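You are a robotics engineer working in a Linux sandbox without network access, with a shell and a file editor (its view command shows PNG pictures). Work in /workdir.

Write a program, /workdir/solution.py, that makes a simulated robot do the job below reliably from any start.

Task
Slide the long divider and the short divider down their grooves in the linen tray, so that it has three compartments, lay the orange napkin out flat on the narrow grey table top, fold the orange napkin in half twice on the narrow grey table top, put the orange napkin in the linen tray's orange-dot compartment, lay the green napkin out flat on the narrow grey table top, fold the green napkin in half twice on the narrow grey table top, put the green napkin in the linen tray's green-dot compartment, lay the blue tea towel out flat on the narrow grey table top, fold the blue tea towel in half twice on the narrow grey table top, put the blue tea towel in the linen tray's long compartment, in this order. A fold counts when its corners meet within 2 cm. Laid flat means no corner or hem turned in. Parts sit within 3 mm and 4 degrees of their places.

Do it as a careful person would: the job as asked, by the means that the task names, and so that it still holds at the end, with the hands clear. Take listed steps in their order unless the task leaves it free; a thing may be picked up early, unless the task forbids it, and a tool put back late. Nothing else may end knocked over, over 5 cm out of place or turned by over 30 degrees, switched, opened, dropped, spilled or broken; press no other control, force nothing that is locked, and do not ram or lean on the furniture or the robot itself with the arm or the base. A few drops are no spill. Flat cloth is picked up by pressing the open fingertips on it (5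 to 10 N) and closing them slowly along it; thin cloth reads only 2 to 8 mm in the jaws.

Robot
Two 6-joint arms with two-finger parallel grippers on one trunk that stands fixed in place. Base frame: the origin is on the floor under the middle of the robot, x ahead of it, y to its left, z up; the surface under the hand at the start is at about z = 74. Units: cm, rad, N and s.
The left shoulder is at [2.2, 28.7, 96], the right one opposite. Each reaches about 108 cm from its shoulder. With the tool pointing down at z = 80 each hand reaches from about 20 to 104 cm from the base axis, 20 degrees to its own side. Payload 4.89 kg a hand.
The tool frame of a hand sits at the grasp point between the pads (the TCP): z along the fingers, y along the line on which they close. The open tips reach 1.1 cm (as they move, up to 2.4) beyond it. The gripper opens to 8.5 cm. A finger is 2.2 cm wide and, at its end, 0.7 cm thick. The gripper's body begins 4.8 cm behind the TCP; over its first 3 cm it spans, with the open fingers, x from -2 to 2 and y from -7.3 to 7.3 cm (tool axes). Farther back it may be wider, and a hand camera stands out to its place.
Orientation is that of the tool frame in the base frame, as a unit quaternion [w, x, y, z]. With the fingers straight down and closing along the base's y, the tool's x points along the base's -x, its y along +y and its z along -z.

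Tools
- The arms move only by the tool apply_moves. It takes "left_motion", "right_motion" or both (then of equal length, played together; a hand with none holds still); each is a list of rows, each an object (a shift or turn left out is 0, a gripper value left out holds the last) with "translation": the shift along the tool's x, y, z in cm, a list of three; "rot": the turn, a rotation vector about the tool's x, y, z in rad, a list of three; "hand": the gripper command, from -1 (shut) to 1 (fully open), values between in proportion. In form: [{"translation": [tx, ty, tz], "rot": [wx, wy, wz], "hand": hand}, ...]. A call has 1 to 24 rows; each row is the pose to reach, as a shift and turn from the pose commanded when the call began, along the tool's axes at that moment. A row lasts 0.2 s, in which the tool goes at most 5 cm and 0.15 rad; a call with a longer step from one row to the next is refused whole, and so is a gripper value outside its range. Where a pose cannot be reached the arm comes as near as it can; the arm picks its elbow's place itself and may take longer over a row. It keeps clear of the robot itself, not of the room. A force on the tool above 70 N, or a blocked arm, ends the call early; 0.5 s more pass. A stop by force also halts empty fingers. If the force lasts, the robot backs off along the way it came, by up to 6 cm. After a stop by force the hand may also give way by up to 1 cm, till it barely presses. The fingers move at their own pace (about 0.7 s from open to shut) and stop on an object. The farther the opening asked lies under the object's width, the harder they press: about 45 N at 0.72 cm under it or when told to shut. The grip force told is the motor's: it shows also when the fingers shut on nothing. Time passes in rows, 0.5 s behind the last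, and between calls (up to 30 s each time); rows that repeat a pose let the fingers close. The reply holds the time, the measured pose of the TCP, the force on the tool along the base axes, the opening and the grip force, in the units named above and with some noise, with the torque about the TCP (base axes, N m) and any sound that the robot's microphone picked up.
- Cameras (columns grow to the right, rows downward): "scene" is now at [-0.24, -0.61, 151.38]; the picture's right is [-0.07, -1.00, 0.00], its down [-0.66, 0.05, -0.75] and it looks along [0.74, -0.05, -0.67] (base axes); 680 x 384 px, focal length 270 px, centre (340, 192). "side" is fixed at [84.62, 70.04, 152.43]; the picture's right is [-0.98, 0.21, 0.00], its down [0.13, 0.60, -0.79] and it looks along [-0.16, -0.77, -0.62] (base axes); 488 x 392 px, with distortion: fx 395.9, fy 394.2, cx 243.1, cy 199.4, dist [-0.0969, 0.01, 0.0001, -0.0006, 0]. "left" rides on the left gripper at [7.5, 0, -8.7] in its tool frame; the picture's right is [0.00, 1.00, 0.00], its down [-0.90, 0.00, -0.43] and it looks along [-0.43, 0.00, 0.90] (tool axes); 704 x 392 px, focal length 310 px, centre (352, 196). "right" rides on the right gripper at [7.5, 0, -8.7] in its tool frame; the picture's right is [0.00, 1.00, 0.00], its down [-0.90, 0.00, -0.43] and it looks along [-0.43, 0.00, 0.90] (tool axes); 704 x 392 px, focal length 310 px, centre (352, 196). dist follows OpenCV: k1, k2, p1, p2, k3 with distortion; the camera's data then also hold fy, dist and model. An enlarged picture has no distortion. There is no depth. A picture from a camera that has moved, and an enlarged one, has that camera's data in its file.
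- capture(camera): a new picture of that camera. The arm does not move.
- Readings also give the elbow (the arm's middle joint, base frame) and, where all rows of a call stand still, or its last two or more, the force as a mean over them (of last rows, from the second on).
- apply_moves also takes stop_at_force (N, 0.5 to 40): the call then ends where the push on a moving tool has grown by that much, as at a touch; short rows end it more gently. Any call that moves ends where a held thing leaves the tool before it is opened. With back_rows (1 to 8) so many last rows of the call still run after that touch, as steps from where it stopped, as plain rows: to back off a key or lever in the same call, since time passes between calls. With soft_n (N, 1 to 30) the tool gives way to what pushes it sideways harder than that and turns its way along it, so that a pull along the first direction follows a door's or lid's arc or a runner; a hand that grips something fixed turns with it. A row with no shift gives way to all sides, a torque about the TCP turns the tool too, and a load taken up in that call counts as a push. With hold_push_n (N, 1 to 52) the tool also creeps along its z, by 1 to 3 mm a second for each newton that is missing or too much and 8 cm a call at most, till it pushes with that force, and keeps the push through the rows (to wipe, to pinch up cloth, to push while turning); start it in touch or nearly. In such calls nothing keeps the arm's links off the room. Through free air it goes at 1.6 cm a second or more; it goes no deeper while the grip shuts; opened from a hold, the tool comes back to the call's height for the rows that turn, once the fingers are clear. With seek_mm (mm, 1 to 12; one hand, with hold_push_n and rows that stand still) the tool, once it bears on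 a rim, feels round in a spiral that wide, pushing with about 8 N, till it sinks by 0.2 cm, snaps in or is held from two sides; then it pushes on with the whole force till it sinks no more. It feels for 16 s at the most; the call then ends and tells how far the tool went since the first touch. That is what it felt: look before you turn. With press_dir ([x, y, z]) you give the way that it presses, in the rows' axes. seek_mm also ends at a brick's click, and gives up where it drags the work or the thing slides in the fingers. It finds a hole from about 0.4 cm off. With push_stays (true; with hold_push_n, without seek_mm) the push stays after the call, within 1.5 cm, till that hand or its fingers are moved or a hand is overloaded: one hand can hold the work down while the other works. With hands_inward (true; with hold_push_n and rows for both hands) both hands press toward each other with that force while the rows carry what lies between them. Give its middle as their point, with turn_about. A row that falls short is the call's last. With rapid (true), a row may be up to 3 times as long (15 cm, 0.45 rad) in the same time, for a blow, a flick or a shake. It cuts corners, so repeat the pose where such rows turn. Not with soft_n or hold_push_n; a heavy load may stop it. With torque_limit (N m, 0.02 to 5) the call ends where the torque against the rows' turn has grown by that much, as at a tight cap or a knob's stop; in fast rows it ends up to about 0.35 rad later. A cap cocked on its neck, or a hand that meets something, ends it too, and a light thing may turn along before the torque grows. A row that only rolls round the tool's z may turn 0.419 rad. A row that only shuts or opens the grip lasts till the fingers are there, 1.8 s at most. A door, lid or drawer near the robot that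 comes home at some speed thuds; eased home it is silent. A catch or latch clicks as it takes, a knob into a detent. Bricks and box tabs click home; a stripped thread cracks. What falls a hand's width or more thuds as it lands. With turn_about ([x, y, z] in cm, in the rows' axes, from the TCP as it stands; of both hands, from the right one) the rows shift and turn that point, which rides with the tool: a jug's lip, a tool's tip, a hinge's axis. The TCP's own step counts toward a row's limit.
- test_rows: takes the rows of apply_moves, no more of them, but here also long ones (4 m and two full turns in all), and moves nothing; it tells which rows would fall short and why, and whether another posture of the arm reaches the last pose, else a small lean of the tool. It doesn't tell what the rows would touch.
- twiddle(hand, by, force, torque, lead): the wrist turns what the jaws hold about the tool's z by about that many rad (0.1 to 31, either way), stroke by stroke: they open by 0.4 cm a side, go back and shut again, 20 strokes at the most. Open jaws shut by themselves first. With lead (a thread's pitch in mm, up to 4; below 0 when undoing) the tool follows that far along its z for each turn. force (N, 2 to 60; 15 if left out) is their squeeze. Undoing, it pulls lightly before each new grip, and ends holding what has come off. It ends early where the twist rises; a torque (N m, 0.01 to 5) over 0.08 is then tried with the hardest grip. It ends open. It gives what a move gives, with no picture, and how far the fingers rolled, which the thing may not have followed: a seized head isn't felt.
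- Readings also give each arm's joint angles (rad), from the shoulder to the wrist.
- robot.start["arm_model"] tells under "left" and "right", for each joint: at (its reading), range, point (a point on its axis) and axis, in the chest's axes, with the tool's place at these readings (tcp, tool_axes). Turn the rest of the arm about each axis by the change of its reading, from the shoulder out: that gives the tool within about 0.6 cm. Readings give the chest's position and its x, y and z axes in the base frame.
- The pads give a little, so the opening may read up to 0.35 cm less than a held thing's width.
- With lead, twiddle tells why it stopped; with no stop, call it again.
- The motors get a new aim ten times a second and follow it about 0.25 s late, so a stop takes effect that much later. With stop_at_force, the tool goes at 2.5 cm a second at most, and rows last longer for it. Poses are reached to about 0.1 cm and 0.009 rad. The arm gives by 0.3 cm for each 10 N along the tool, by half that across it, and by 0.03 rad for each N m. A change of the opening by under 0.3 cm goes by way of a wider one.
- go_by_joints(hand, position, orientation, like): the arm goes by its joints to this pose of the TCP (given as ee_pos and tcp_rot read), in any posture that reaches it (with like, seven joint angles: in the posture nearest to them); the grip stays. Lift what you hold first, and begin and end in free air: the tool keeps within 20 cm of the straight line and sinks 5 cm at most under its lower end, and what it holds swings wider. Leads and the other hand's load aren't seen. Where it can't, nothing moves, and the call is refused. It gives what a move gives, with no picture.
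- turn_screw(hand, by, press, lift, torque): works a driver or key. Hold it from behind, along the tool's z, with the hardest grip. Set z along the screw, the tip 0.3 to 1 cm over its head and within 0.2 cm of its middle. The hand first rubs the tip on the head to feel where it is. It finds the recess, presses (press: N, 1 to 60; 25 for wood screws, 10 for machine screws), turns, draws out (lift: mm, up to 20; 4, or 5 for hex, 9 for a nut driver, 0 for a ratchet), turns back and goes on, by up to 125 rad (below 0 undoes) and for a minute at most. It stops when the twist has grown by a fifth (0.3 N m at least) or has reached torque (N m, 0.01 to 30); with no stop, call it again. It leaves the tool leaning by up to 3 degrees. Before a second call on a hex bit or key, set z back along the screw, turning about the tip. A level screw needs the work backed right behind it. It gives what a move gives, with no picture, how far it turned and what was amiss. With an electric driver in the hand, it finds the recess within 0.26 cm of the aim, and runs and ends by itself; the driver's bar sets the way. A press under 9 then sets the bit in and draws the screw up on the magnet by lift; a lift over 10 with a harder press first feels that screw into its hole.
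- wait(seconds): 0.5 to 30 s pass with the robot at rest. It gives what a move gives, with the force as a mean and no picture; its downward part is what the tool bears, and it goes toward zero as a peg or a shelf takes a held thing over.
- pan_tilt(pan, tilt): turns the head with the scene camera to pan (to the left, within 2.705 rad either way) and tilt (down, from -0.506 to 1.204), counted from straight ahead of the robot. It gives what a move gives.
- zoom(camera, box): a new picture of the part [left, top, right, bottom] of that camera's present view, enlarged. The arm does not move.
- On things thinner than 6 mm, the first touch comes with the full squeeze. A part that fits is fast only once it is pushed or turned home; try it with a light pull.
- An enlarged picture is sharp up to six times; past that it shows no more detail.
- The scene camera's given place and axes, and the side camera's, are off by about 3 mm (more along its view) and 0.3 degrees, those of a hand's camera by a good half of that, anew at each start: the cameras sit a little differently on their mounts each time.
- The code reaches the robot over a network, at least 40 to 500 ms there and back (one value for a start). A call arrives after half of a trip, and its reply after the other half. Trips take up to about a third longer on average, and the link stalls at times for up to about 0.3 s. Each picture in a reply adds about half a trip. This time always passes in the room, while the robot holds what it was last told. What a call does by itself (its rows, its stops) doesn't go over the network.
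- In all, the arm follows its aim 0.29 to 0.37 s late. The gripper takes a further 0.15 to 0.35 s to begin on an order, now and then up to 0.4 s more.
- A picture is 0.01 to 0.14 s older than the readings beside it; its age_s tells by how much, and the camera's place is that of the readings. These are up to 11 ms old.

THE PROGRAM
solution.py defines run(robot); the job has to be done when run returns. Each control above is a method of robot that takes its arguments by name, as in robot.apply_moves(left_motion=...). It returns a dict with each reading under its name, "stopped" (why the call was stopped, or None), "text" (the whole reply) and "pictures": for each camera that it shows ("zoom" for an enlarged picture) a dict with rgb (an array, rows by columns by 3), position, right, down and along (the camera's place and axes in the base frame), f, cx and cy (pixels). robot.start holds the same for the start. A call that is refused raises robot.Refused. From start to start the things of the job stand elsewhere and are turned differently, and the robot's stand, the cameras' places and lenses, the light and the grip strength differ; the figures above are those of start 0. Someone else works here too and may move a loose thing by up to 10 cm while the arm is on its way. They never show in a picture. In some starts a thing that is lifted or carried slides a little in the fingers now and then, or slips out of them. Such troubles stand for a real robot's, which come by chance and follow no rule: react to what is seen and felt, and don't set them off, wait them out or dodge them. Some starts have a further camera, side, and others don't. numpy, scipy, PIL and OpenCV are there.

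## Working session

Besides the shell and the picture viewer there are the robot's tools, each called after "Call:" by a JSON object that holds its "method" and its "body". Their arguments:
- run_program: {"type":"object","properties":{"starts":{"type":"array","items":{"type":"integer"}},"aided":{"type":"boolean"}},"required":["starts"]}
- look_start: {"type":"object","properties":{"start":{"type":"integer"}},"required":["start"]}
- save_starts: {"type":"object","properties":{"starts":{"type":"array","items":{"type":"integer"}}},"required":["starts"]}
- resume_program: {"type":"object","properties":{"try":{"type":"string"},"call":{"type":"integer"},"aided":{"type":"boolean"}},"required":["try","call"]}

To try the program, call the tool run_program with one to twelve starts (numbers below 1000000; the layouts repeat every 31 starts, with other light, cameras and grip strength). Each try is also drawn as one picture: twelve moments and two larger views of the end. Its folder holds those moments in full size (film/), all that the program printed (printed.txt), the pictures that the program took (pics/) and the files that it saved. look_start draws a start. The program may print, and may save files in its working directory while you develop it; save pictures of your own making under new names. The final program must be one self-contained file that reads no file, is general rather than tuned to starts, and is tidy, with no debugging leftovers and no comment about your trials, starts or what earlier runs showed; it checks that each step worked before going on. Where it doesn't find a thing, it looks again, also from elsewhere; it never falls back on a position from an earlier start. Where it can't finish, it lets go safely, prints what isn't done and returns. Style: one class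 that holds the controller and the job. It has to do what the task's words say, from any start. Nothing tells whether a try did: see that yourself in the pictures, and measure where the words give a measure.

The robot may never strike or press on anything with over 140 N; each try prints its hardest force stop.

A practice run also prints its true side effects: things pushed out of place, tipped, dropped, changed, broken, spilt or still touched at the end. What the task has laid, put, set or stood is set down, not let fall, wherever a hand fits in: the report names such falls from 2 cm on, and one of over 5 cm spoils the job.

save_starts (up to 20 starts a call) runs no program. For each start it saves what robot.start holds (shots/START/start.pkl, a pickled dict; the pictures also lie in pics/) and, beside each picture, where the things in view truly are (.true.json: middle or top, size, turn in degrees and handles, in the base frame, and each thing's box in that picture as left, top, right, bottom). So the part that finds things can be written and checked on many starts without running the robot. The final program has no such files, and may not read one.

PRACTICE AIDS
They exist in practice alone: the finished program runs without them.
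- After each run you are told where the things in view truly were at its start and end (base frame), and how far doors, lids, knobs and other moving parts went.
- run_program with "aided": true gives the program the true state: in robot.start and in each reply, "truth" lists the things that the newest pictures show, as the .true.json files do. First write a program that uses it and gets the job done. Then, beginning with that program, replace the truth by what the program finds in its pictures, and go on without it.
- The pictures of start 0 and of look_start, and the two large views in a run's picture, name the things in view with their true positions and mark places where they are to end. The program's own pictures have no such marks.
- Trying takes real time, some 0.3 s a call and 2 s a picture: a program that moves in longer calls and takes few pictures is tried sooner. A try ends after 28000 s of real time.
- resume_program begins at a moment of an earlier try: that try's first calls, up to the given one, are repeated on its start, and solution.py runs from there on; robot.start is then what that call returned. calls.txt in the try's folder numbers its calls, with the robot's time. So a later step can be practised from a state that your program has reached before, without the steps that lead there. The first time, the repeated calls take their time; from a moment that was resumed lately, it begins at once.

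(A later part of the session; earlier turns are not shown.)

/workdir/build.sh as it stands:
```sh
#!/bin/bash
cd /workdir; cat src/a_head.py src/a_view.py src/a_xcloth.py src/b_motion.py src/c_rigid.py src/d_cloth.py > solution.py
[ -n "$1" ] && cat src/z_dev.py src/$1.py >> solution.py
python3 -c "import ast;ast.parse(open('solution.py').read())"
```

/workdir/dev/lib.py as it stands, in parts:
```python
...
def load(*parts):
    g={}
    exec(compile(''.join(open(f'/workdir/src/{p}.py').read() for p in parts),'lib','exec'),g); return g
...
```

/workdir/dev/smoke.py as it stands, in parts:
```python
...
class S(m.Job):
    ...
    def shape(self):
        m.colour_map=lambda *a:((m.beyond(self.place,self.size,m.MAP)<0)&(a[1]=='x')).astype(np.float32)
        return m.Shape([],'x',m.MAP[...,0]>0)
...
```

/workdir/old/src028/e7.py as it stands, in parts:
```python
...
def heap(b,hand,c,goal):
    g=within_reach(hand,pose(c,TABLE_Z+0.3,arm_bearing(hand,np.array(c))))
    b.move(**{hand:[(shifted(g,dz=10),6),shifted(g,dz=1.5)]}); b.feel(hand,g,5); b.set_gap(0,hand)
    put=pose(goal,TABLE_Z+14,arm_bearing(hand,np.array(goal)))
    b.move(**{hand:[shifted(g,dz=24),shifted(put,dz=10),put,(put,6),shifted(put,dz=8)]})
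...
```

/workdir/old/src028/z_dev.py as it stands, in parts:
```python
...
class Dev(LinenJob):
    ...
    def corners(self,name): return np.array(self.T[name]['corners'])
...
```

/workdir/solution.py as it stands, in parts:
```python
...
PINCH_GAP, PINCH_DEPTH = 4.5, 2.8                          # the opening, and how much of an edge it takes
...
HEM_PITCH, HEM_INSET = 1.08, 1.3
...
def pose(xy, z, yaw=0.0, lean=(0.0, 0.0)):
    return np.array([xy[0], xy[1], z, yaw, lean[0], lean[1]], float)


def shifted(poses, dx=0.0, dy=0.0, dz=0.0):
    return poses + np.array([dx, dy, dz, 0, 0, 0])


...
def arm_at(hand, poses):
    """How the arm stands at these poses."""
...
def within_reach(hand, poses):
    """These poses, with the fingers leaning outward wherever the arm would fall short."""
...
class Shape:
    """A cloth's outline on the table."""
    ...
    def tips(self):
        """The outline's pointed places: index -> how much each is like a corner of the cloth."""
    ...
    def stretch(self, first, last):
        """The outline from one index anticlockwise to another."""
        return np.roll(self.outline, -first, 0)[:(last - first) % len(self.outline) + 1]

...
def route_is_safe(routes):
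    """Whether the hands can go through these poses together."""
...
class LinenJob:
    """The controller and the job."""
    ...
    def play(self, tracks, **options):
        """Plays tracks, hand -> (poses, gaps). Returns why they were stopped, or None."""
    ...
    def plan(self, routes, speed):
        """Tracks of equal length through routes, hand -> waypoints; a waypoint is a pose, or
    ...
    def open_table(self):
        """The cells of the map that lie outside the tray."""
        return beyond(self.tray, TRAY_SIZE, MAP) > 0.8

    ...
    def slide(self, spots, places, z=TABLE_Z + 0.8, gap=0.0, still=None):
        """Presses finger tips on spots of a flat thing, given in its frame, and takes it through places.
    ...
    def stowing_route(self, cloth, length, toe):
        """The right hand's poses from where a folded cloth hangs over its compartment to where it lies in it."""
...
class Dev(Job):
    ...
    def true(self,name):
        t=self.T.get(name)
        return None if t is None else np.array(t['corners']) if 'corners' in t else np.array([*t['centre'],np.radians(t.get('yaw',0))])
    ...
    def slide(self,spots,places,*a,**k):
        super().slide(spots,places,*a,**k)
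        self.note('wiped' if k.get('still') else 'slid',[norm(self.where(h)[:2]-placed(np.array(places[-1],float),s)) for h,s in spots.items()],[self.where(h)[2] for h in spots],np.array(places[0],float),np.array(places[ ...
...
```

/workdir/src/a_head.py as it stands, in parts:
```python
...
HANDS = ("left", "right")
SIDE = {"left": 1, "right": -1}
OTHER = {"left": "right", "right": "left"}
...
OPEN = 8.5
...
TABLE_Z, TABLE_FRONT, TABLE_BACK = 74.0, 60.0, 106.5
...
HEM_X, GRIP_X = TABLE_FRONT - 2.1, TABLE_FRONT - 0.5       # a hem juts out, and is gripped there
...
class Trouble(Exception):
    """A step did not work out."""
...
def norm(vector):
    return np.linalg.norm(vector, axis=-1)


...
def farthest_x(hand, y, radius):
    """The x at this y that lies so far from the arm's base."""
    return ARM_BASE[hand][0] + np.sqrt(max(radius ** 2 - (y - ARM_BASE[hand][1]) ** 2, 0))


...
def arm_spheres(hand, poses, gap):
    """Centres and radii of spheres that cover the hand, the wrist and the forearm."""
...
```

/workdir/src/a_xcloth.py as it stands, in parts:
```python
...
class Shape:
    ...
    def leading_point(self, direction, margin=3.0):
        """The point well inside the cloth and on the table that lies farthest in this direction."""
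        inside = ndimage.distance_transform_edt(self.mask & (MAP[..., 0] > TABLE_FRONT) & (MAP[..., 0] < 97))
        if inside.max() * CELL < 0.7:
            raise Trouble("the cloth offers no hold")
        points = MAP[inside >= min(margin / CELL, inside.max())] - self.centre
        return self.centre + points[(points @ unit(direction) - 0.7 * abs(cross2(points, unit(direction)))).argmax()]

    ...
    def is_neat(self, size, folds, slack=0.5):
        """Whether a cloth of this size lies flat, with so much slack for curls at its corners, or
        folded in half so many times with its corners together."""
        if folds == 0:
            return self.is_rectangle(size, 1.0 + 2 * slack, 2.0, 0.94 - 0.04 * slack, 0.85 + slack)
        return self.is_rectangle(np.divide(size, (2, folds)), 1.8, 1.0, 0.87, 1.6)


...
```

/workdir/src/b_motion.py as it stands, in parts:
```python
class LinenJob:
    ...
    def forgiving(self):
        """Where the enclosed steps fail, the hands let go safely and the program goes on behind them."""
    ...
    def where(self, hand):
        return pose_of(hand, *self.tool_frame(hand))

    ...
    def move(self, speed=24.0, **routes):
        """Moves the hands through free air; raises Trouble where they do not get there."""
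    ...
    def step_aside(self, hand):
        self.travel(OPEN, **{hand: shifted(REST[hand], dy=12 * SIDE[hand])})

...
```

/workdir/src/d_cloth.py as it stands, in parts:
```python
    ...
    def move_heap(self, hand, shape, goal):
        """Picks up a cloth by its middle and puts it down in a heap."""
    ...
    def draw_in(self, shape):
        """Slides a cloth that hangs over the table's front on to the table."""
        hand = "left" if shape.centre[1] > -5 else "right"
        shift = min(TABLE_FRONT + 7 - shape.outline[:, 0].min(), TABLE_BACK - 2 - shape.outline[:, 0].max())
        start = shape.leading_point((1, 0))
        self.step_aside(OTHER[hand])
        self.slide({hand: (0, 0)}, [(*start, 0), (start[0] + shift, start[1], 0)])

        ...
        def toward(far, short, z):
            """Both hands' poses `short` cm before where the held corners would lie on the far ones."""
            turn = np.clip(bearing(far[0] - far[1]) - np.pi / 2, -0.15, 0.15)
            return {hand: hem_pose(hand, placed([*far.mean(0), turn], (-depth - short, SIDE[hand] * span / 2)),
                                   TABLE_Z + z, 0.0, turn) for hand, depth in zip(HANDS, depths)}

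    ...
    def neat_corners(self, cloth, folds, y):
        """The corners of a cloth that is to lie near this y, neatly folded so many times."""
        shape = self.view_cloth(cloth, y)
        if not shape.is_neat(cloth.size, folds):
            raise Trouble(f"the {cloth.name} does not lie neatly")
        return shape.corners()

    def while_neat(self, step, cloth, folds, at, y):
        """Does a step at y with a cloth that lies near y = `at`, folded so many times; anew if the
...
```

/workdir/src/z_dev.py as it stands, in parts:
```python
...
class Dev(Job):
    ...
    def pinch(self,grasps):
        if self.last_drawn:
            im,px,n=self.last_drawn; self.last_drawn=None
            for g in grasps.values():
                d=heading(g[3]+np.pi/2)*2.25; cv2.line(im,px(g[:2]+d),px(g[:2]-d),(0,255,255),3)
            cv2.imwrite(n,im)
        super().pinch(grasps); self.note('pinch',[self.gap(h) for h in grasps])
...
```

View /tmp/a.png

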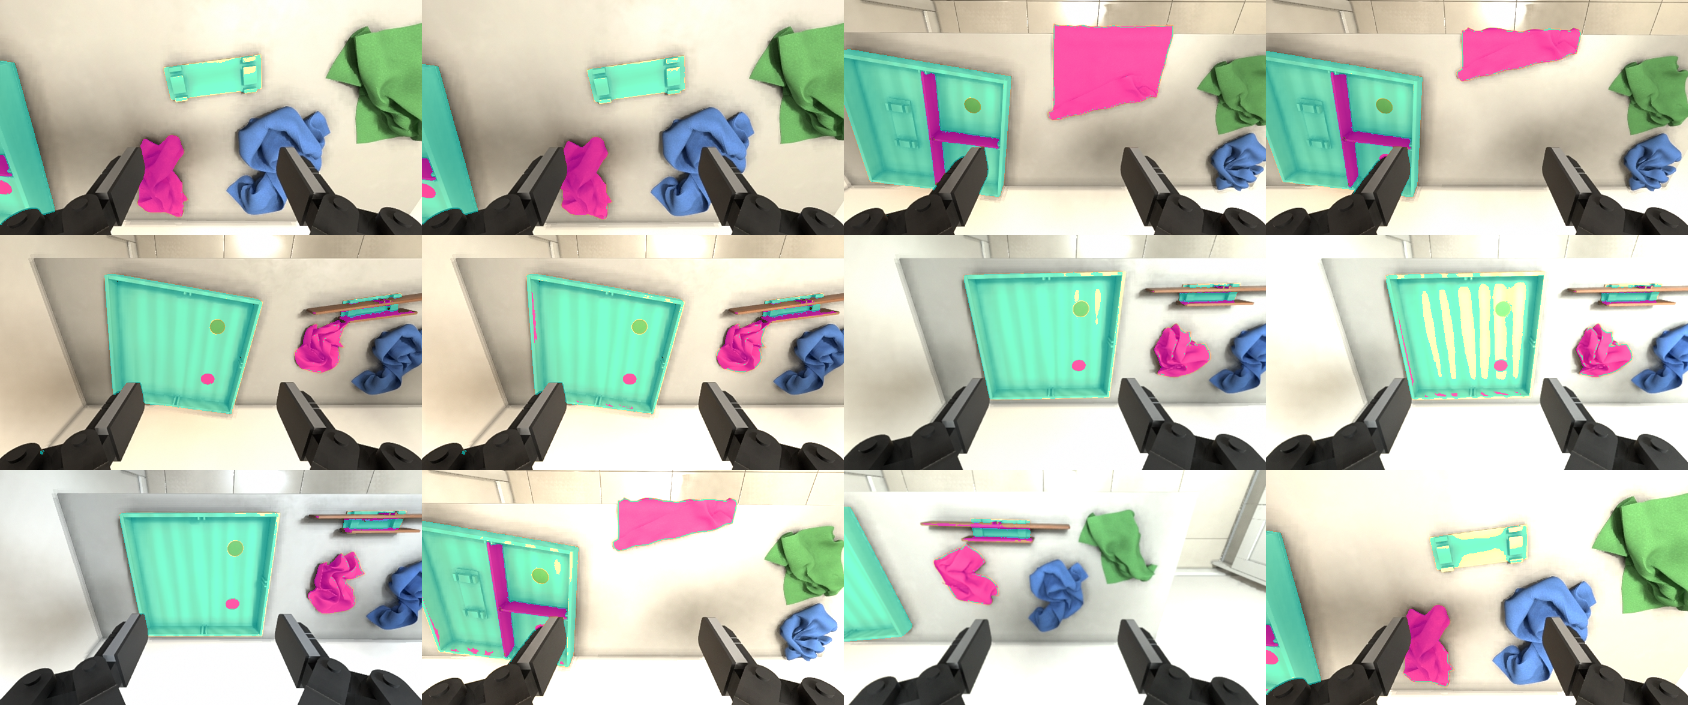

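```bash
cd /workdir && python3 - <<'E'
import sys; sys.path.insert(0,'dev'); from ed import sub
# reach guard
sub('a_head','''def arm_clearance(left, right, gap=OPEN):''','''def arm_height(hand, poses):
    """The least height of the wrist and the forearm over the table at these poses."""
    centres, radii = arm_spheres(hand, poses, OPEN)
    heights = np.where(centres[..., 0] + radii > TABLE_FRONT, centres[..., 2] - radii - TABLE_Z, np.inf)
    return heights[..., -8:].min()


def arm_clearance(left, right, gap=OPEN):''')
sub('b_motion','''        count = max(len(poses) for poses, _ in tracks.values())
''','''        for hand, (poses, _) in tracks.items():
            if arm_height(hand, np.array(poses)) < min(3.0, arm_height(hand, self.where(hand)) - 0.5):
                raise Trouble(f"the {hand} arm would lie on the table")
        count = max(len(poses) for poses, _ in tracks.values())
''')
sub('c_rigid','''        self.move_heap(hand, heap, (min(heap.centre[0] + 11, 96), heap.centre[1]))''',
'''        x, y = heap.centre
        self.move_heap(hand, heap, (min(x + 11, 96, farthest_x(hand, y, 102)), y))''')
sub('d_cloth','''        hand = "left" if point[1] > y else "right"
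        self.step_aside(OTHER[hand])
        self.pinch(''','''        hand = max(HANDS, key=lambda hand: (point[0] < farthest_x(hand, point[1], 100), SIDE[hand] * (point[1] - y)))
        self.step_aside(OTHER[hand])
        self.pinch(''')
sub('d_cloth','''        hand = "left" if shape.centre[1] > -5 else "right"
        shift = min(TABLE_FRONT + 7 - shape.outline[:, 0].min(), TABLE_BACK - 2 - shape.outline[:, 0].max())
        start = shape.leading_point((1, 0))
''','''        start = shape.leading_point((1, 0))
        hand = "left" if start[1] > 0 else "right"
        shift = min(TABLE_FRONT + 7 - shape.outline[:, 0].min(), TABLE_BACK - 2 - shape.outline[:, 0].max())
''')
sub('d_cloth','''                drawn_in = True
                self.draw_in(shape)
''','''                drawn_in = True
                with self.forgiving():
                    self.draw_in(shape)
''')
# bring_forward
sub('d_cloth','''            drooping = np.clip(sides - norm(corners[[0, 3]] - corners[1:3]), 0, 1.2)
            corners[1:3, 0] -= drooping * (corners[1:3, 0] < TABLE_FRONT - 0.3)
            if np.all(abs(corners[1:3, 0] - HEM_X + 0.3) < 1.0):
                return corners
''','''            unseen = sides - norm(corners[[0, 3]] - corners[1:3])
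            corners[1:3, 0] -= np.clip(unseen, 0, 1.2) * (corners[1:3, 0] < TABLE_FRONT - 0.3)
            if np.all(abs(corners[1:3, 0] - HEM_X + 0.3) < 1.0):
                return corners
            if unseen.min() > 5:
                break
''')
sub('d_cloth','''4 if max(areas) < 0.9 else 8''','''4 if corners is None else 8''')
sub('d_cloth','''        self.move(speed=8, **{hand: [goal] for hand, goal in toward(far, 0.6, 1.3 + 2 * thickness).items()})''',
'''        goals = toward(far, 0.6 - 1.2 * thickness, 1.3 + 2 * thickness)
        self.move(speed=8, **{hand: [goal] for hand, goal in goals.items()})''')
# after-turn slack
sub('a_xcloth','''        """Whether a cloth of this size lies flat, with so much slack for curls at its corners, or
        folded in half so many times with its corners together."""''','''        """Whether a cloth of this size lies flat, or folded in half so many times with its corners
        together, with so much slack."""''')
sub('a_xcloth','''1.8, 1.0, 0.87, 1.6)''','''1.8, 0.5 + slack, 0.87, 1.6)''')
sub('d_cloth','''    def neat_corners(self, cloth, folds, y):''','''    def neat_corners(self, cloth, folds, y, slack=0.5):''')
sub('d_cloth','''        if not shape.is_neat(cloth.size, folds):''','''        if not shape.is_neat(cloth.size, folds, slack):''')
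sub('d_cloth','''    def while_neat(self, step, cloth, folds, at, y):''','''    def while_neat(self, step, cloth, folds, at, y, slack=0.5):''')
sub('d_cloth','''self.neat_corners(cloth, folds, at)''','''self.neat_corners(cloth, folds, at, slack)''')
sub('d_cloth','''        self.while_neat(self.stow, cloth, 2, second, second)''','''        self.while_neat(self.stow, cloth, 2, second, second, slack=0.9)''')
sub('b_motion','''        for _ in range(6):
            with self.forgiving():
                step(*arguments)''','''        for _ in range(8):
            with self.forgiving():
                step(*arguments)''')
E
./build.sh; awk 'length>120{print FILENAME": "FNR": "$0}' src/[abcd]_*.py; cat src/z_dev.py | head -130
```

```text
src/a_xcloth.py: 77:             trailing = np.clip(depth / depth.max() * 1.8 - 0.3, 0, 1) * np.clip(1.0 - np.cos(outward - way_laid), 0, 1.4) / 1.4
src/a_xcloth.py: 96:                 score += worth.get(k, 0) * (0.3 - 0.9 * tips.get(k, 0) * laid * (1 - aligned) + aligned * (0.4 + 1.5 * span))
src/a_xcloth.py: 250:                 hand: route + [shifted(route[-1], dx=dx, dz=TABLE_Z + z - route[-1][2]) for dx, z in ((-17, 10), (22, 0))]
src/b_motion.py: 54:             self.play(self.plan({hand: [shifted(now, dz=4), shifted(now, dx=20, dz=8)] for hand, now in held.items()}, 15))
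src/c_rigid.py: 43:         self.tray, _, fitting = fit_box(views, "wood", self.tray, TRAY_SIZE, TABLE_Z, TRAY_RIM_Z, (1.5, 0.6, 0.3), mount=mount)
src/d_cloth.py: 171:         self.play(self.plan({hand: [shifted(now, dx=max(TABLE_FRONT + 7 - now[0], 0), dz=max(TABLE_Z + top - now[2], 0))],
src/d_cloth.py: 179:         path = [(-2, top), (-2, min(length + 2, top)), (length / 2, 0.45 * length), (length - 2, 3.2), (length + 2, 1.5)]
src/d_cloth.py: 327:         self.slide({"right": (0, 0)}, [(*middle, 0), (max(middle[0], TABLE_FRONT + radius + 2), middle[1], np.pi)], gap=8)
src/d_cloth.py: 337:         path = [(held - 2.6 + drag, held + 8, 0.15), (held - 2.6 + drag, held + 2.5, 0.3), (held - 1.2 + drag, held + 1.2, 0.5),
src/d_cloth.py: 360:         self.move(speed=10, right=[shifted(route[-1], *-3 * route[-1, 4:], 3), shifted(route[-1], *-4 * route[-1, 4:], 8)])
src/d_cloth.py: 412:                 heap, parking = Shape(views, later.colour, self.open_table()), np.add(later.parking, (0, self.table_left))

import time, json, traceback, sys
STARTS={(81.7,-57.0):0,(83.5,-62.6):1,(82.7,-57.8):2,(82.7,-62.4):3,(81.3,-57.6):4,(82.3,-64.7):5,(84.8,-63.9):6,(81.9,-59.8):7,(81.3,-58.1):8,(82.6,-56.0):9,(83.2,-55.7):10,(83.8,-66.3):11,(84.5,-72.0):12,(82.3,-59.2):13,(83.1,-60.2):14,(82.8,-67.0):15,(82.5,-59.1):16,(81.8,-58.0):17,(84.6,-55.6):18,(85.8,-57.3):19,(81.7,-56.9):20,(83.2,-60.3):21,(82.8,-65.2):22,(82.8,-58.3):23,(80.9,-72.8):24,(84.0,-57.9):25,(83.2,-59.5):26,(85.8,-59.2):27,(82.6,-56.3):28,(83.0,-63.5):29,(82.9,-55.8):30}
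class OutOfTime(Exception): pass
def fmt(x):
    if isinstance(x,(Cloth,Divider)): return x.name.split()[0]
    if isinstance(x,Shape): return 'shape'
    if isinstance(x,View): return 'v'
    if isinstance(x,(bool,np.bool_)): return str(bool(x))
    if isinstance(x,(np.ndarray,float,np.floating)): return str(np.round(np.asarray(x,float),2).tolist()).replace(' ','')
    if isinstance(x,dict): return '{'+' '.join(f'{k}:{fmt(v)}' for k,v in x.items())+'}'
    if isinstance(x,(list,tuple)): return '('+' '.join(fmt(v) for v in x)+')'
    if callable(x): return x.__name__
    return str(x)
def top_image(view,y0,half=32,res=0.125):
    X,Y=np.meshgrid(np.arange(108,54,-res),np.arange(y0+half,y0-half,-res),indexing='ij')
    P=view.project(np.stack([X,Y,np.full_like(X,74.3)],-1)).astype(np.float32)
    return np.clip(cv2.remap(view.rgb,P[...,0],P[...,1],cv2.INTER_CUBIC)[:,:,::-1]*255,0,255).astype(np.uint8)
Job=LinenJob
class Dev(Job):
    limit=1e9; zooms=True
    def __init__(self,robot):
        global DEV; DEV=self
        self.T={}; self.t0=time.time(); self.f=open('log.txt','w'); self.np=0; self.nc=0; self.tag=''; self.last_drawn=None
        self.readings=robot.start; self.layout=None
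        self.take_truth(robot.start)
        if 'linen tray' in self.T:
            c=self.T['linen tray']['centre']
            self.layout=STARTS[min(STARTS,key=lambda k:np.hypot(k[0]-c[0],k[1]-c[1]))]
        super().__init__(robot)
    def take_truth(self,r):
        for t in r.get('truth',[]): self.T[t['name']]=t
    def note(self,*a):
        print(f"{self.readings.get('clock',0):.0f} {time.time()-self.t0:.0f} c{self.nc} p{self.np}",*[fmt(x) for x in a],file=self.f,flush=True)
    def command(self,name,**kw):
        if time.time()-self.t0>self.limit: raise OutOfTime()
        r=super().command(name,**kw); self.nc+=1
        self.take_truth(r)
        if r.get('stopped') and 'by as much as was asked' not in r['stopped']: self.note('STOP',r['stopped'][:90])
        for k in r:
            if 'sound' in k or 'heard' in k: self.note('SOUND',r[k])
        if name in ('capture','zoom'):
            pic=list(r['pictures'].values())[0]; self.np+=1
            st=[f.name for f in traceback.extract_stack() if f.name not in ('command','look','look_at','look_ahead','traced','view_cloth','zoom_at','look_from') and f.name[0]!='<']
            n=f"p{self.np:03d}_{kw['camera']}{'Z' if name=='zoom' else ''}_{self.tag or st[-1]}"
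            cv2.imwrite(n+'.png',pic['rgb'][:,:,::-1],[cv2.IMWRITE_PNG_COMPRESSION,1])
            meta={k:(v.tolist() if isinstance(v,np.ndarray) else v) for k,v in pic.items() if k!='rgb'}
            meta['truth']=self.T; meta['now']={k:v for k,v in self.readings.items() if k.startswith(('left_','right_','clock'))}
            meta['white']=self.white[kw['camera']].tolist(); meta['mount']=self.mount[kw['camera']].tolist()
            meta['tray']=None if self.tray is None else self.tray.tolist()
            json.dump(meta,open(n+'.json','w'))
        return r
    def show(self,tag,*hs):
        n=self.readings
        self.note(tag,*[x for h in hs for x in (h[0],self.where(h),'F',self.force(h).round(0),'gap',n[h+'_finger_gap'],'gf',round(n[h+'_grip_force']))])
    def zoom_at(self,view,camera,point,half):
        u,v=view.project(point); h,w=view.hue.shape
        hh=min(max(view.focal*half/norm(np.asarray(point)-view.position),h/12),h/2-1); hw=hh*w/h
        u=np.clip(u,hw,w-hw); v=np.clip(v,hh,h-hh)
        self.command('zoom',camera=camera,box=[int(x) for x in (u-hw,v-hh,u+hw,v+hh)])
    def true(self,name):
        t=self.T.get(name)
        return None if t is None else np.array(t['corners']) if 'corners' in t else np.array([*t['centre'],np.radians(t.get('yaw',0))])
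    def let_go_safely(self):
        self.note('SETBACK',sys.exc_info()[1],[f.name for f in traceback.extract_tb(sys.exc_info()[2]) if f.name!='traced'][2:])
        super().let_go_safely()
    def view_cloth(self,cloth,y):
        s=super().view_cloth(cloth,y); c=s.corners(); who=sys._getframe(1).f_code.co_name
        self.note('SEE',who,round(s.area/np.prod(cloth.size),2),'sides',norm(c-np.roll(c,1,0)).round(1),'gaps',s.gaps(c).round(1),'at',s.box()[0],'nearx',c[1:3,0].round(1))
        y0=s.centre[1]; im=np.ascontiguousarray(top_image(s.views[0],y0)); px=lambda p:(int((y0+32-p[1])*8),int((108-p[0])*8))
        self.last_drawn=(im,px,f'top{self.np:03d}_{who}.png'); cv2.imwrite(self.last_drawn[2],im)
        if who=='neat_corners' and self.zooms:
            self.zoom_at(s.views[1],'right',at_height(s.centre,74.5),max(s.box()[1][0],s.box()[1][1]*0.56)*0.56)
        return s
    def pinch(self,grasps):
        if self.last_drawn:
            im,px,n=self.last_drawn; self.last_drawn=None
            for g in grasps.values():
                d=heading(g[3]+np.pi/2)*2.25; cv2.line(im,px(g[:2]+d),px(g[:2]-d),(0,255,255),3)
            cv2.imwrite(n,im)
        super().pinch(grasps); self.note('pinch',[self.gap(h) for h in grasps])
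    def grip(self,*hs):
        super().grip(*hs); self.show('grip',*hs)
    def slide(self,spots,places,*a,**k):
        super().slide(spots,places,*a,**k)
        self.note('wiped' if k.get('still') else 'slid',[norm(self.where(h)[:2]-placed(np.array(places[-1],float),s)) for h,s in spots.items()],[self.where(h)[2] for h in spots],np.array(places[0],float),np.array(places[-1],float))
    def feel(self,hand,goal,force,*a):
        r=super().feel(hand,goal,force,*a)
        if sys._getframe(1).f_code.co_name=='press_home': self.note('height',self.where(hand)[2]-79.4,r)
        return r
    def locate_tray(self,view,tol):
        old=self.tray; r=super().locate_tray(view,tol)
        if old is not None and (not r or old is not self.tray): self.note('TRAY CHANGED',r,self.tray-old)
        return r
    def is_stowed(self,cloth):
        r=super().is_stowed(cloth)
        if self.zooms: self.zoom_at(self.look('right'),'right',at_height(placed(self.tray,cloth.compartment[:2]),75),max(cloth.size)*0.33)
        t=self.true(cloth.name); p=compose(self.tray,cloth.compartment)
        self.note('STOWED',r,None if t is None else placed([0,0,-p[2]],t-[*p[:2],0]).round(1)); return r
def trace(name,before):
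    inner=getattr(Dev,name)
    def traced(self,*a,**k):
        if before: self.note('>',name,*[x for x in a if not isinstance(x,(View,Shape,dict,list)) and np.size(fmt(x))and len(fmt(x))<40])
        r=inner(self,*a,**k)
        if not before: self.note('<',name,r)
        return r
    traced.__name__=name
    setattr(Dev,name,traced)
for n in 'fit_divider unhook take_out turn_round recover stand_up put_away move_heap carry fold stow relay spread lift_by trail draw_in return_stand'.split(): trace(n,True)
for n in 'spot_divider find_divider probe_grooves press_home stand_on_table stand_in_tray make_room'.split(): trace(n,False)
_fit=fit_box
def fit_box(views,colour,place,size,*a,**k):
    r=_fit(views,colour,place,size,*a,**k)
    if size==TRAY_SIZE and 'DEV' in globals() and any(f.name in('check_tray','measure_tray') for f in traceback.extract_stack()): DEV.note('fit',r[0]-place,r[2])
    return r
_fp=fit_plate
def fit_plate(*a):
    r=_fp(*a); DEV.note('plate',r[0],r[1][:,0],r[1][:,1],r[2],[DEV.true(d.name) for d in DIVIDERS]); return r
_fc=find_corner
def find_corner(view,colour,guess,side):
    r=_fc(view,colour,guess,side); DEV.note('aim',None if r is None else (r-guess).round(1)); return r
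_rect=Shape.is_rectangle
def _rect2(s,size,*a):
    r=_rect(s,size,*a)
    if sys._getframe(1).f_code.co_name=='is_stowed':
        c=s.corners(); DEV.note('intray',r,round(s.area/np.prod(size),2),norm(c-np.roll(c,1,0)).round(1),s.gaps(c).round(1))
    return r
Shape.is_rectangle=_rect2
```

```bash
cd /workdir && python3 - <<'E'
import sys; sys.path.insert(0,'dev'); from ed import sub
sub('a_xcloth','''            trailing = np.clip(depth / depth.max() * 1.8 - 0.3, 0, 1) * np.clip(1.0 - np.cos(outward - way_laid), 0, 1.4) / 1.4
''','''            backward = np.clip(1.0 - np.cos(outward - way_laid), 0, 1.4) / 1.4
            trailing = np.clip(depth / depth.max() * 1.8 - 0.3, 0, 1) * backward
''')
sub('a_xcloth','''                score += worth.get(k, 0) * (0.3 - 0.9 * tips.get(k, 0) * laid * (1 - aligned) + aligned * (0.4 + 1.5 * span))
''','''                askew = tips.get(k, 0) * laid * (1 - aligned)
                score += worth.get(k, 0) * (0.3 - 0.9 * askew + aligned * (0.4 + 1.5 * span))
''')
sub('a_xcloth','''        if arm_clearance(left[0], right[0], PINCH_GAP) > 1 and route_is_safe({
                hand: route + [shifted(route[-1], dx=dx, dz=TABLE_Z + z - route[-1][2]) for dx, z in ((-17, 10), (22, 0))]
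                for hand, route in zip(HANDS, (left, right))}):
            return {"left": left, "right": right}
''','''        routes = {"left": left, "right": right}
        laying = {hand: [shifted(route[-1], dx=dx, dz=TABLE_Z + z - route[-1][2]) for dx, z in ((-17, 10), (22, 0))]
                  for hand, route in routes.items()}
        if (arm_clearance(left[0], right[0], PINCH_GAP) > 1
                and route_is_safe({hand: routes[hand] + laying[hand] for hand in HANDS})):
            return routes
''')
sub('b_motion','''            self.play(self.plan({hand: [shifted(now, dz=4), shifted(now, dx=20, dz=8)] for hand, now in held.items()}, 15))
''','''            self.play(self.plan({hand: [shifted(now, dz=4), shifted(now, dx=20, dz=8)]
                                 for hand, now in held.items()}, 15))
''')
sub('c_rigid','''TRAY_RIM_Z, (1.5, 0.6, 0.3), mount=mount)''','''TRAY_RIM_Z, (1.5, 0.6, 0.3),
                                        mount=mount)''')
sub('d_cloth','''        self.play(self.plan({hand: [shifted(now, dx=max(TABLE_FRONT + 7 - now[0], 0), dz=max(TABLE_Z + top - now[2], 0))],
                             other: [shifted(self.where(other), dy=10 * SIDE[other], dz=10)]}, 24))
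''','''        raised = shifted(now, dx=max(TABLE_FRONT + 7 - now[0], 0), dz=max(TABLE_Z + top - now[2], 0))
        self.play(self.plan({hand: [raised], other: [shifted(self.where(other), dy=10 * SIDE[other], dz=10)]}, 24))
''')
sub('d_cloth','''(length / 2, 0.45 * length), (length - 2, 3.2), (length + 2, 1.5)]''','''(length / 2, 0.45 * length), (length - 2, 3.2),
                (length + 2, 1.5)]''')
sub('d_cloth','''        self.step_aside("left")
        self.slide({"right": (0, 0)}, [(*middle, 0), (max(middle[0], TABLE_FRONT + radius + 2), middle[1], np.pi)], gap=8)
''','''        turned = (max(middle[0], TABLE_FRONT + radius + 2), middle[1], np.pi)
        self.step_aside("left")
        self.slide({"right": (0, 0)}, [(*middle, 0), turned], gap=8)
''')
sub('d_cloth','''(held - 2.6 + drag, held + 2.5, 0.3), (held - 1.2 + drag, held + 1.2, 0.5),
                (held / 2 + drag, held / 2 + 1.8, 0.6), (2.2 + drag, 4.2, 0.6), (0, 2.9, 0.52)]''','''(held - 2.6 + drag, held + 2.5, 0.3),
                (held - 1.2 + drag, held + 1.2, 0.5), (held / 2 + drag, held / 2 + 1.8, 0.6),
                (2.2 + drag, 4.2, 0.6), (0, 2.9, 0.52)]''')
sub('d_cloth','''right=[shifted(route[-1], *-3 * route[-1, 4:], 3), shifted(route[-1], *-4 * route[-1, 4:], 8)])''',
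'''right=[shifted(route[-1], *-back * route[-1, 4:], up) for back, up in ((3, 3), (4, 8))])''')
sub('d_cloth','''                heap, parking = Shape(views, later.colour, self.open_table()), np.add(later.parking, (0, self.table_left))
''','''                heap = Shape(views, later.colour, self.open_table())
                parking = np.add(later.parking, (0, self.table_left))
''')
sub('a_head','''b_radii).min((-1, -2))


''','''b_radii).min((-1, -2))
''')
E
./build.sh; awk 'length>120{print FILENAME": "FNR": "$0}' src/[abcd]_*.py; grep -n -B4 -A1 -e '^# ------' solution.py | head -60; ./build.sh full
cat > /tmp/t6.py <<'E'
import sys; sys.path.insert(0,'/workdir/dev'); from t import *
import json
for r in range(90,110,2):
    p=m.within_reach('left',m.pose((m.farthest_x('left',-5,r),-5),74,-0.4)); print(r,np.linalg.norm(p[4:]).round(2),m.arm_height('left',p).round(1))
for s in range(31):
    f=glob.glob(f'/workdir/shots/{s}/pics/*scene*.true.json')+glob.glob(f'/workdir/shots/{s}/*scene*.true.json')
    T=json.load(open(f[0])); T=T if isinstance(T,list) else T.get('things',T)
    t=[x for x in T if x['name']=='linen tray'][0]
    b=m.LinenJob.__new__(m.LinenJob); b.tray=np.array([*t['centre'][:2],np.radians(t['yaw'])])
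    o=[]
    for c in m.CLOTHS:
        length=max(c.size)/2
        for toe in (0,0.1,0.2,0.3):
            route=b.stowing_route(c,length,toe)
            if abs(route[0,3]-np.pi/2)<0.9 or m.arm_at('right',route[3:]).stretch.max()<m.MAX_STRETCH: break
        o.append(m.arm_height('right',m.within_reach('right',route)))
    print(s,b.tray.round(1),np.round(o,1))
E
python3 /tmp/t6.py
```

```text
61-class NotInSight(Trouble):
62-    """A thing does not show in the pictures."""
63-
64-
65:# ---------------------------------------------------------------- geometry
66-
--
221-    return (norm(a[..., None, :] - b[..., None, :, :]) - a_radii[:, None] - b_radii).min((-1, -2))
222-
223-
224-
225:# ---------------------------------------------------------------- pictures
226-
--
323-        for offset, radius in zip(centres - self.position, radii):
324-            self.clear &= rays @ offset < np.sqrt(max(offset @ offset - radius ** 2, 0))
325-
326-
327:# ---------------------------------------------------------------- finding rigid things
328-
--
486-        view.share(colour, at_height(placed(place, footprint + [0, offset]), TABLE_Z + 2))
487-        for view in views for colour in colours)))
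488-
489-
490:# ---------------------------------------------------------------- finding cloth
491-
--
678-    wide = np.median(np.where(cloth, out, -99).max(1)[row - 16:row - 2])
679-    return guess + [max(far, ahead[row, 0]), side * max(wide, out[0, column])]
680-
681-
682:# ---------------------------------------------------------------- poses for cloth
683-
90 0.0 21.1
92 0.07 20.3
94 0.15 19.1
96 0.22 17.9
98 0.3 16.3
100 0.39 14.5
102 0.5 12.2
104 0.62 9.2
106 0.8 4.5
108 1.27 -9.1
0 [ 81.7 -57.   -1.6] [14.7 21.7 18.4]
1 [ 83.5 -62.6   1.7] [18.8 15.7 18.3]
2 [ 82.7 -57.8  -1.6] [14.7 21.7 15.4]
3 [ 82.7 -62.4   1.4] [21.9 14.9 14.6]
4 [ 81.3 -57.6  -1.6] [14.7 21.7 18.4]
5 [ 82.3 -64.7  -1.7] [14.7 21.7 18.3]
6 [ 84.8 -63.9  -1.7] [14.6 17.9 15.1]
7 [ 81.9 -59.8  -1.5] [14.9 21.9 15.8]
8 [ 81.3 -58.1  -1.6] [14.7 21.7 18.3]
9 [ 82.6 -56.   -1.6] [14.6 21.7 15.4]
10 [ 83.2 -55.7   1.6] [22.1 15.2 18. ]
11 [ 83.8 -66.3  -0.1] [21.7 22.  20.3]
12 [ 84.5 -72.   -1.4] [15.6 22.4 16.9]
13 [ 82.3 -59.2  -1.6] [14.7 21.7 15.4]
14 [ 83.1 -60.2  -3. ] [15.5 14.9 18.8]
15 [ 82.8 -67.    1.4] [22.  15.1 14.7]
16 [ 82.5 -59.1  -1.6] [14.6 21.7 18.2]
17 [ 81.8 -58.   -1.5] [14.8 21.8 15.7]
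18 [ 84.6 -55.6  -1.6] [14.6 18.  15.2]
19 [ 85.8 -57.3  -1.6] [14.7 18.  15.4]
20 [ 81.7 -56.9   1.6] [22.1 15.1 18. ]
21 [ 83.2 -60.3   0.1] [22.  22.4 19.2]
22 [ 82.8 -65.2  -1.6] [14.8 21.8 15.7]
23 [ 82.8 -58.3   3. ] [14.8 14.5 21.3]
24 [ 80.9 -72.8  -1.6] [15.1 22.  18.7]
25 [ 84.  -57.9  -1.5] [14.8 21.8 15.7]
26 [ 83.2 -59.5  -1.5] [14.8 21.8 15.6]
27 [ 85.8 -59.2  -1.6] [14.7 18.  15.3]
28 [ 82.6 -56.3  -1.4] [14.9 21.9 15.9]
29 [ 83.  -63.5  -1.6] [14.7 21.7 15.5]
30 [ 82.9 -55.8  -1.5] [14.7 21.8 15.5]Traceback (most recent call last):
  File "<stdin>", line 50, in <module>
  File "/workdir/dev/ed.py", line 2, in sub
    path='/workdir/src/'+path+'.py'; s=open(path).read(); assert s.count(a)==1,(path,s.count(a),a); open(path,'w').write(s.replace(a,b))
                                                                 ^^^^^^^^^^^^^
AssertionError: ('/workdir/src/a_head.py', 0, 'b_radii).min((-1, -2))\n\n\n')
```

```bash
cd /workdir && sed -i '1d' src/a_view.py && sed -i 's/< min(3.0, arm_height/< min(7.0, arm_height/' src/b_motion.py && ./build.sh full && timeout 550 python3 dev/smoke.py 0 24 2>&1 | tail -20; ./build.sh; python3 -m pyflakes solution.py 2>&1 | head; python3 -m pycodestyle --max-line-length=120 solution.py 2>&1 | head; tail -5 solution.py; wc solution.py
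```

```text
0 orange y -13 | wipe c2.4 r0.4 s79 | relay c9.3 r1.6 s80 | fold1 c9.1 r1.6 s80 | fold2 c3.2 r1.6 s79 | turn c6.1 r1.7 s79 | stow c11.1 r1.8 s79
0 green y -9 | wipe c2.3 r0.4 s79 | relay c7.1 r1.5 s79 | fold1 c9.1 r1.5 s79 | fold2 c3.3 r1.5 s79 | turn c6.1 r1.6 s78 | stow c11.1 r1.9 s74
      close 0.9 [('bring_forward', 1431), ('view_cloth', 15), ('travel', 916), ('move', 898)] {'left': array([ 66.6,  26.3, 109.9,   0. ,   0. ,   0. ]), 'right': array([ 66.6,   0.3, 109.9,   0. ,   0. ,   0. ])}
      close 0.9 [('slide', 21), ('slide', 1389), ('travel', 916), ('move', 898)] {'right': array([67.3, 12.6, 74.8,  0.4,  0. ,  0. ]), 'left': array([96.2, 13.9, 74.8, -0.4,  0.2, -0. ])}
      close 0.9 [('bring_forward', 1431), ('view_cloth', 15), ('travel', 916), ('move', 898)] {'left': array([ 66.6,  26.3, 109.9,   0. ,   0. ,   0. ]), 'right': array([ 66.6,   0.3, 109.9,   0. ,   0. ,   0. ])}
0 blue y 0 | wipe c2.5 r0.4 s79 | relay c7.1 r1.5 s79 | fold1 c11.1 r1.5 s79 | fold2 c0.9 r1.5 s79 | turn c8.2 r1.6 s80 | stow c11.1 r2.2 s80
24 orange y -26 | wipe c3.1 r1.1 s80 | relay c7.9 r1.8 s80 | fold1 c9.1 r2.0 s80 | fold2 c3.3 r1.8 s79 | turn c6.1 r1.8 s79 | stow c11.1 r2.0 s79
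24 green y -22 | wipe c4.9 r1.1 s80 | relay c9.4 r1.7 s80 | fold1 c9.3 r1.8 s80 | fold2 c3.3 r1.7 s79 | turn c6.1 r1.7 s79 | stow c11.1 r2.2 s72
24 blue y -13 | wipe c2.5 r1.1 s79 | relay c7.6 r1.7 s79 | fold1 c11.1 r1.7 s79 | fold2 c1.4 r1.7 s80 | turn c7.4 r1.6 s80 | stow c11.1 r2.4 s79
python3.13: No module named pyflakes
python3.13: No module named pycodestyle
            raise Trouble(f"the {cloth.name} does not lie folded in its compartment")


def run(robot):
    LinenJob(robot).run()
 1815 11624 97827 solution.py
```

```bash
cd /workdir && for d in runs/033_start*; do echo $d $(tail -1 $d/log.txt); done; ls runs/033_start58 | grep -v '^p[0-9]\|^top' ; ls runs/033_start58/pics | head; head -5 runs/033_start58/calls.txt; df -h /workdir | tail -1
```

```text
runs/033_start58 1460 3542 c659 p183 END
runs/033_start59 2042 4442 c888 p256 END
runs/033_start60 1277 3256 c617 p179 END
runs/033_start61 1604 3956 c791 p216 END
runs/033_start62 1208 3142 c605 p177 END
runs/033_start63 1427 3727 c739 p207 END
runs/033_start64 1949 4701 c929 p247 END
runs/033_start65 1726 4107 c741 p207 END
runs/033_start66 1354 3417 c629 p183 END
runs/033_start67 1674 4303 c836 p226 END
runs/033_start68 700 1478 c340 p77 END
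runs/033_start69 1435 3695 c731 p195 END
calls.txt
film
film.png
log.txt
pics
printed.txt
solution.py
000_left.json
000_left.png
000_right.json
000_right.png
000_scene.json
000_scene.png
000_side.json
000_side.png
002_left.json
002_left.png
1 2.3 s apply_moves
2 2.6 s capture
3 3.3 s capture
4 9.4 s apply_moves
5 13.4 s apply_moves
/dev/vda        252G   12G   70G  14% /
```

```bash
cd /workdir && python3 - <<'E'
import sys; sys.path.insert(0,'dev'); from ed import sub
sub('d_cloth','''                slack = min(slack + 0.05, 0.35)
''','''                slack = min(slack + 0.05, 0.35)
            if self.readings["clock"] > TIME_LIMIT:
                break
''')
sub('a_head','''HEM_PITCH, HEM_INSET = 1.08, 1.3
''','''HEM_PITCH, HEM_INSET = 1.08, 1.3
TIME_LIMIT = 4200.0           # s, after which no cloth is laid out anew
''')
E
grep -n clock dev/fake.py | head -3; ./build.sh; cp -r src old/src034; md5sum solution.py
```

```text
23:        s.r['clock']+=0.2*n+0.8
34:        f=Fake(k); m.run(f); print(k,'ok',f.r['clock'])
7e7e02e24cf6a38e03284839179c4cb2  solution.py
```

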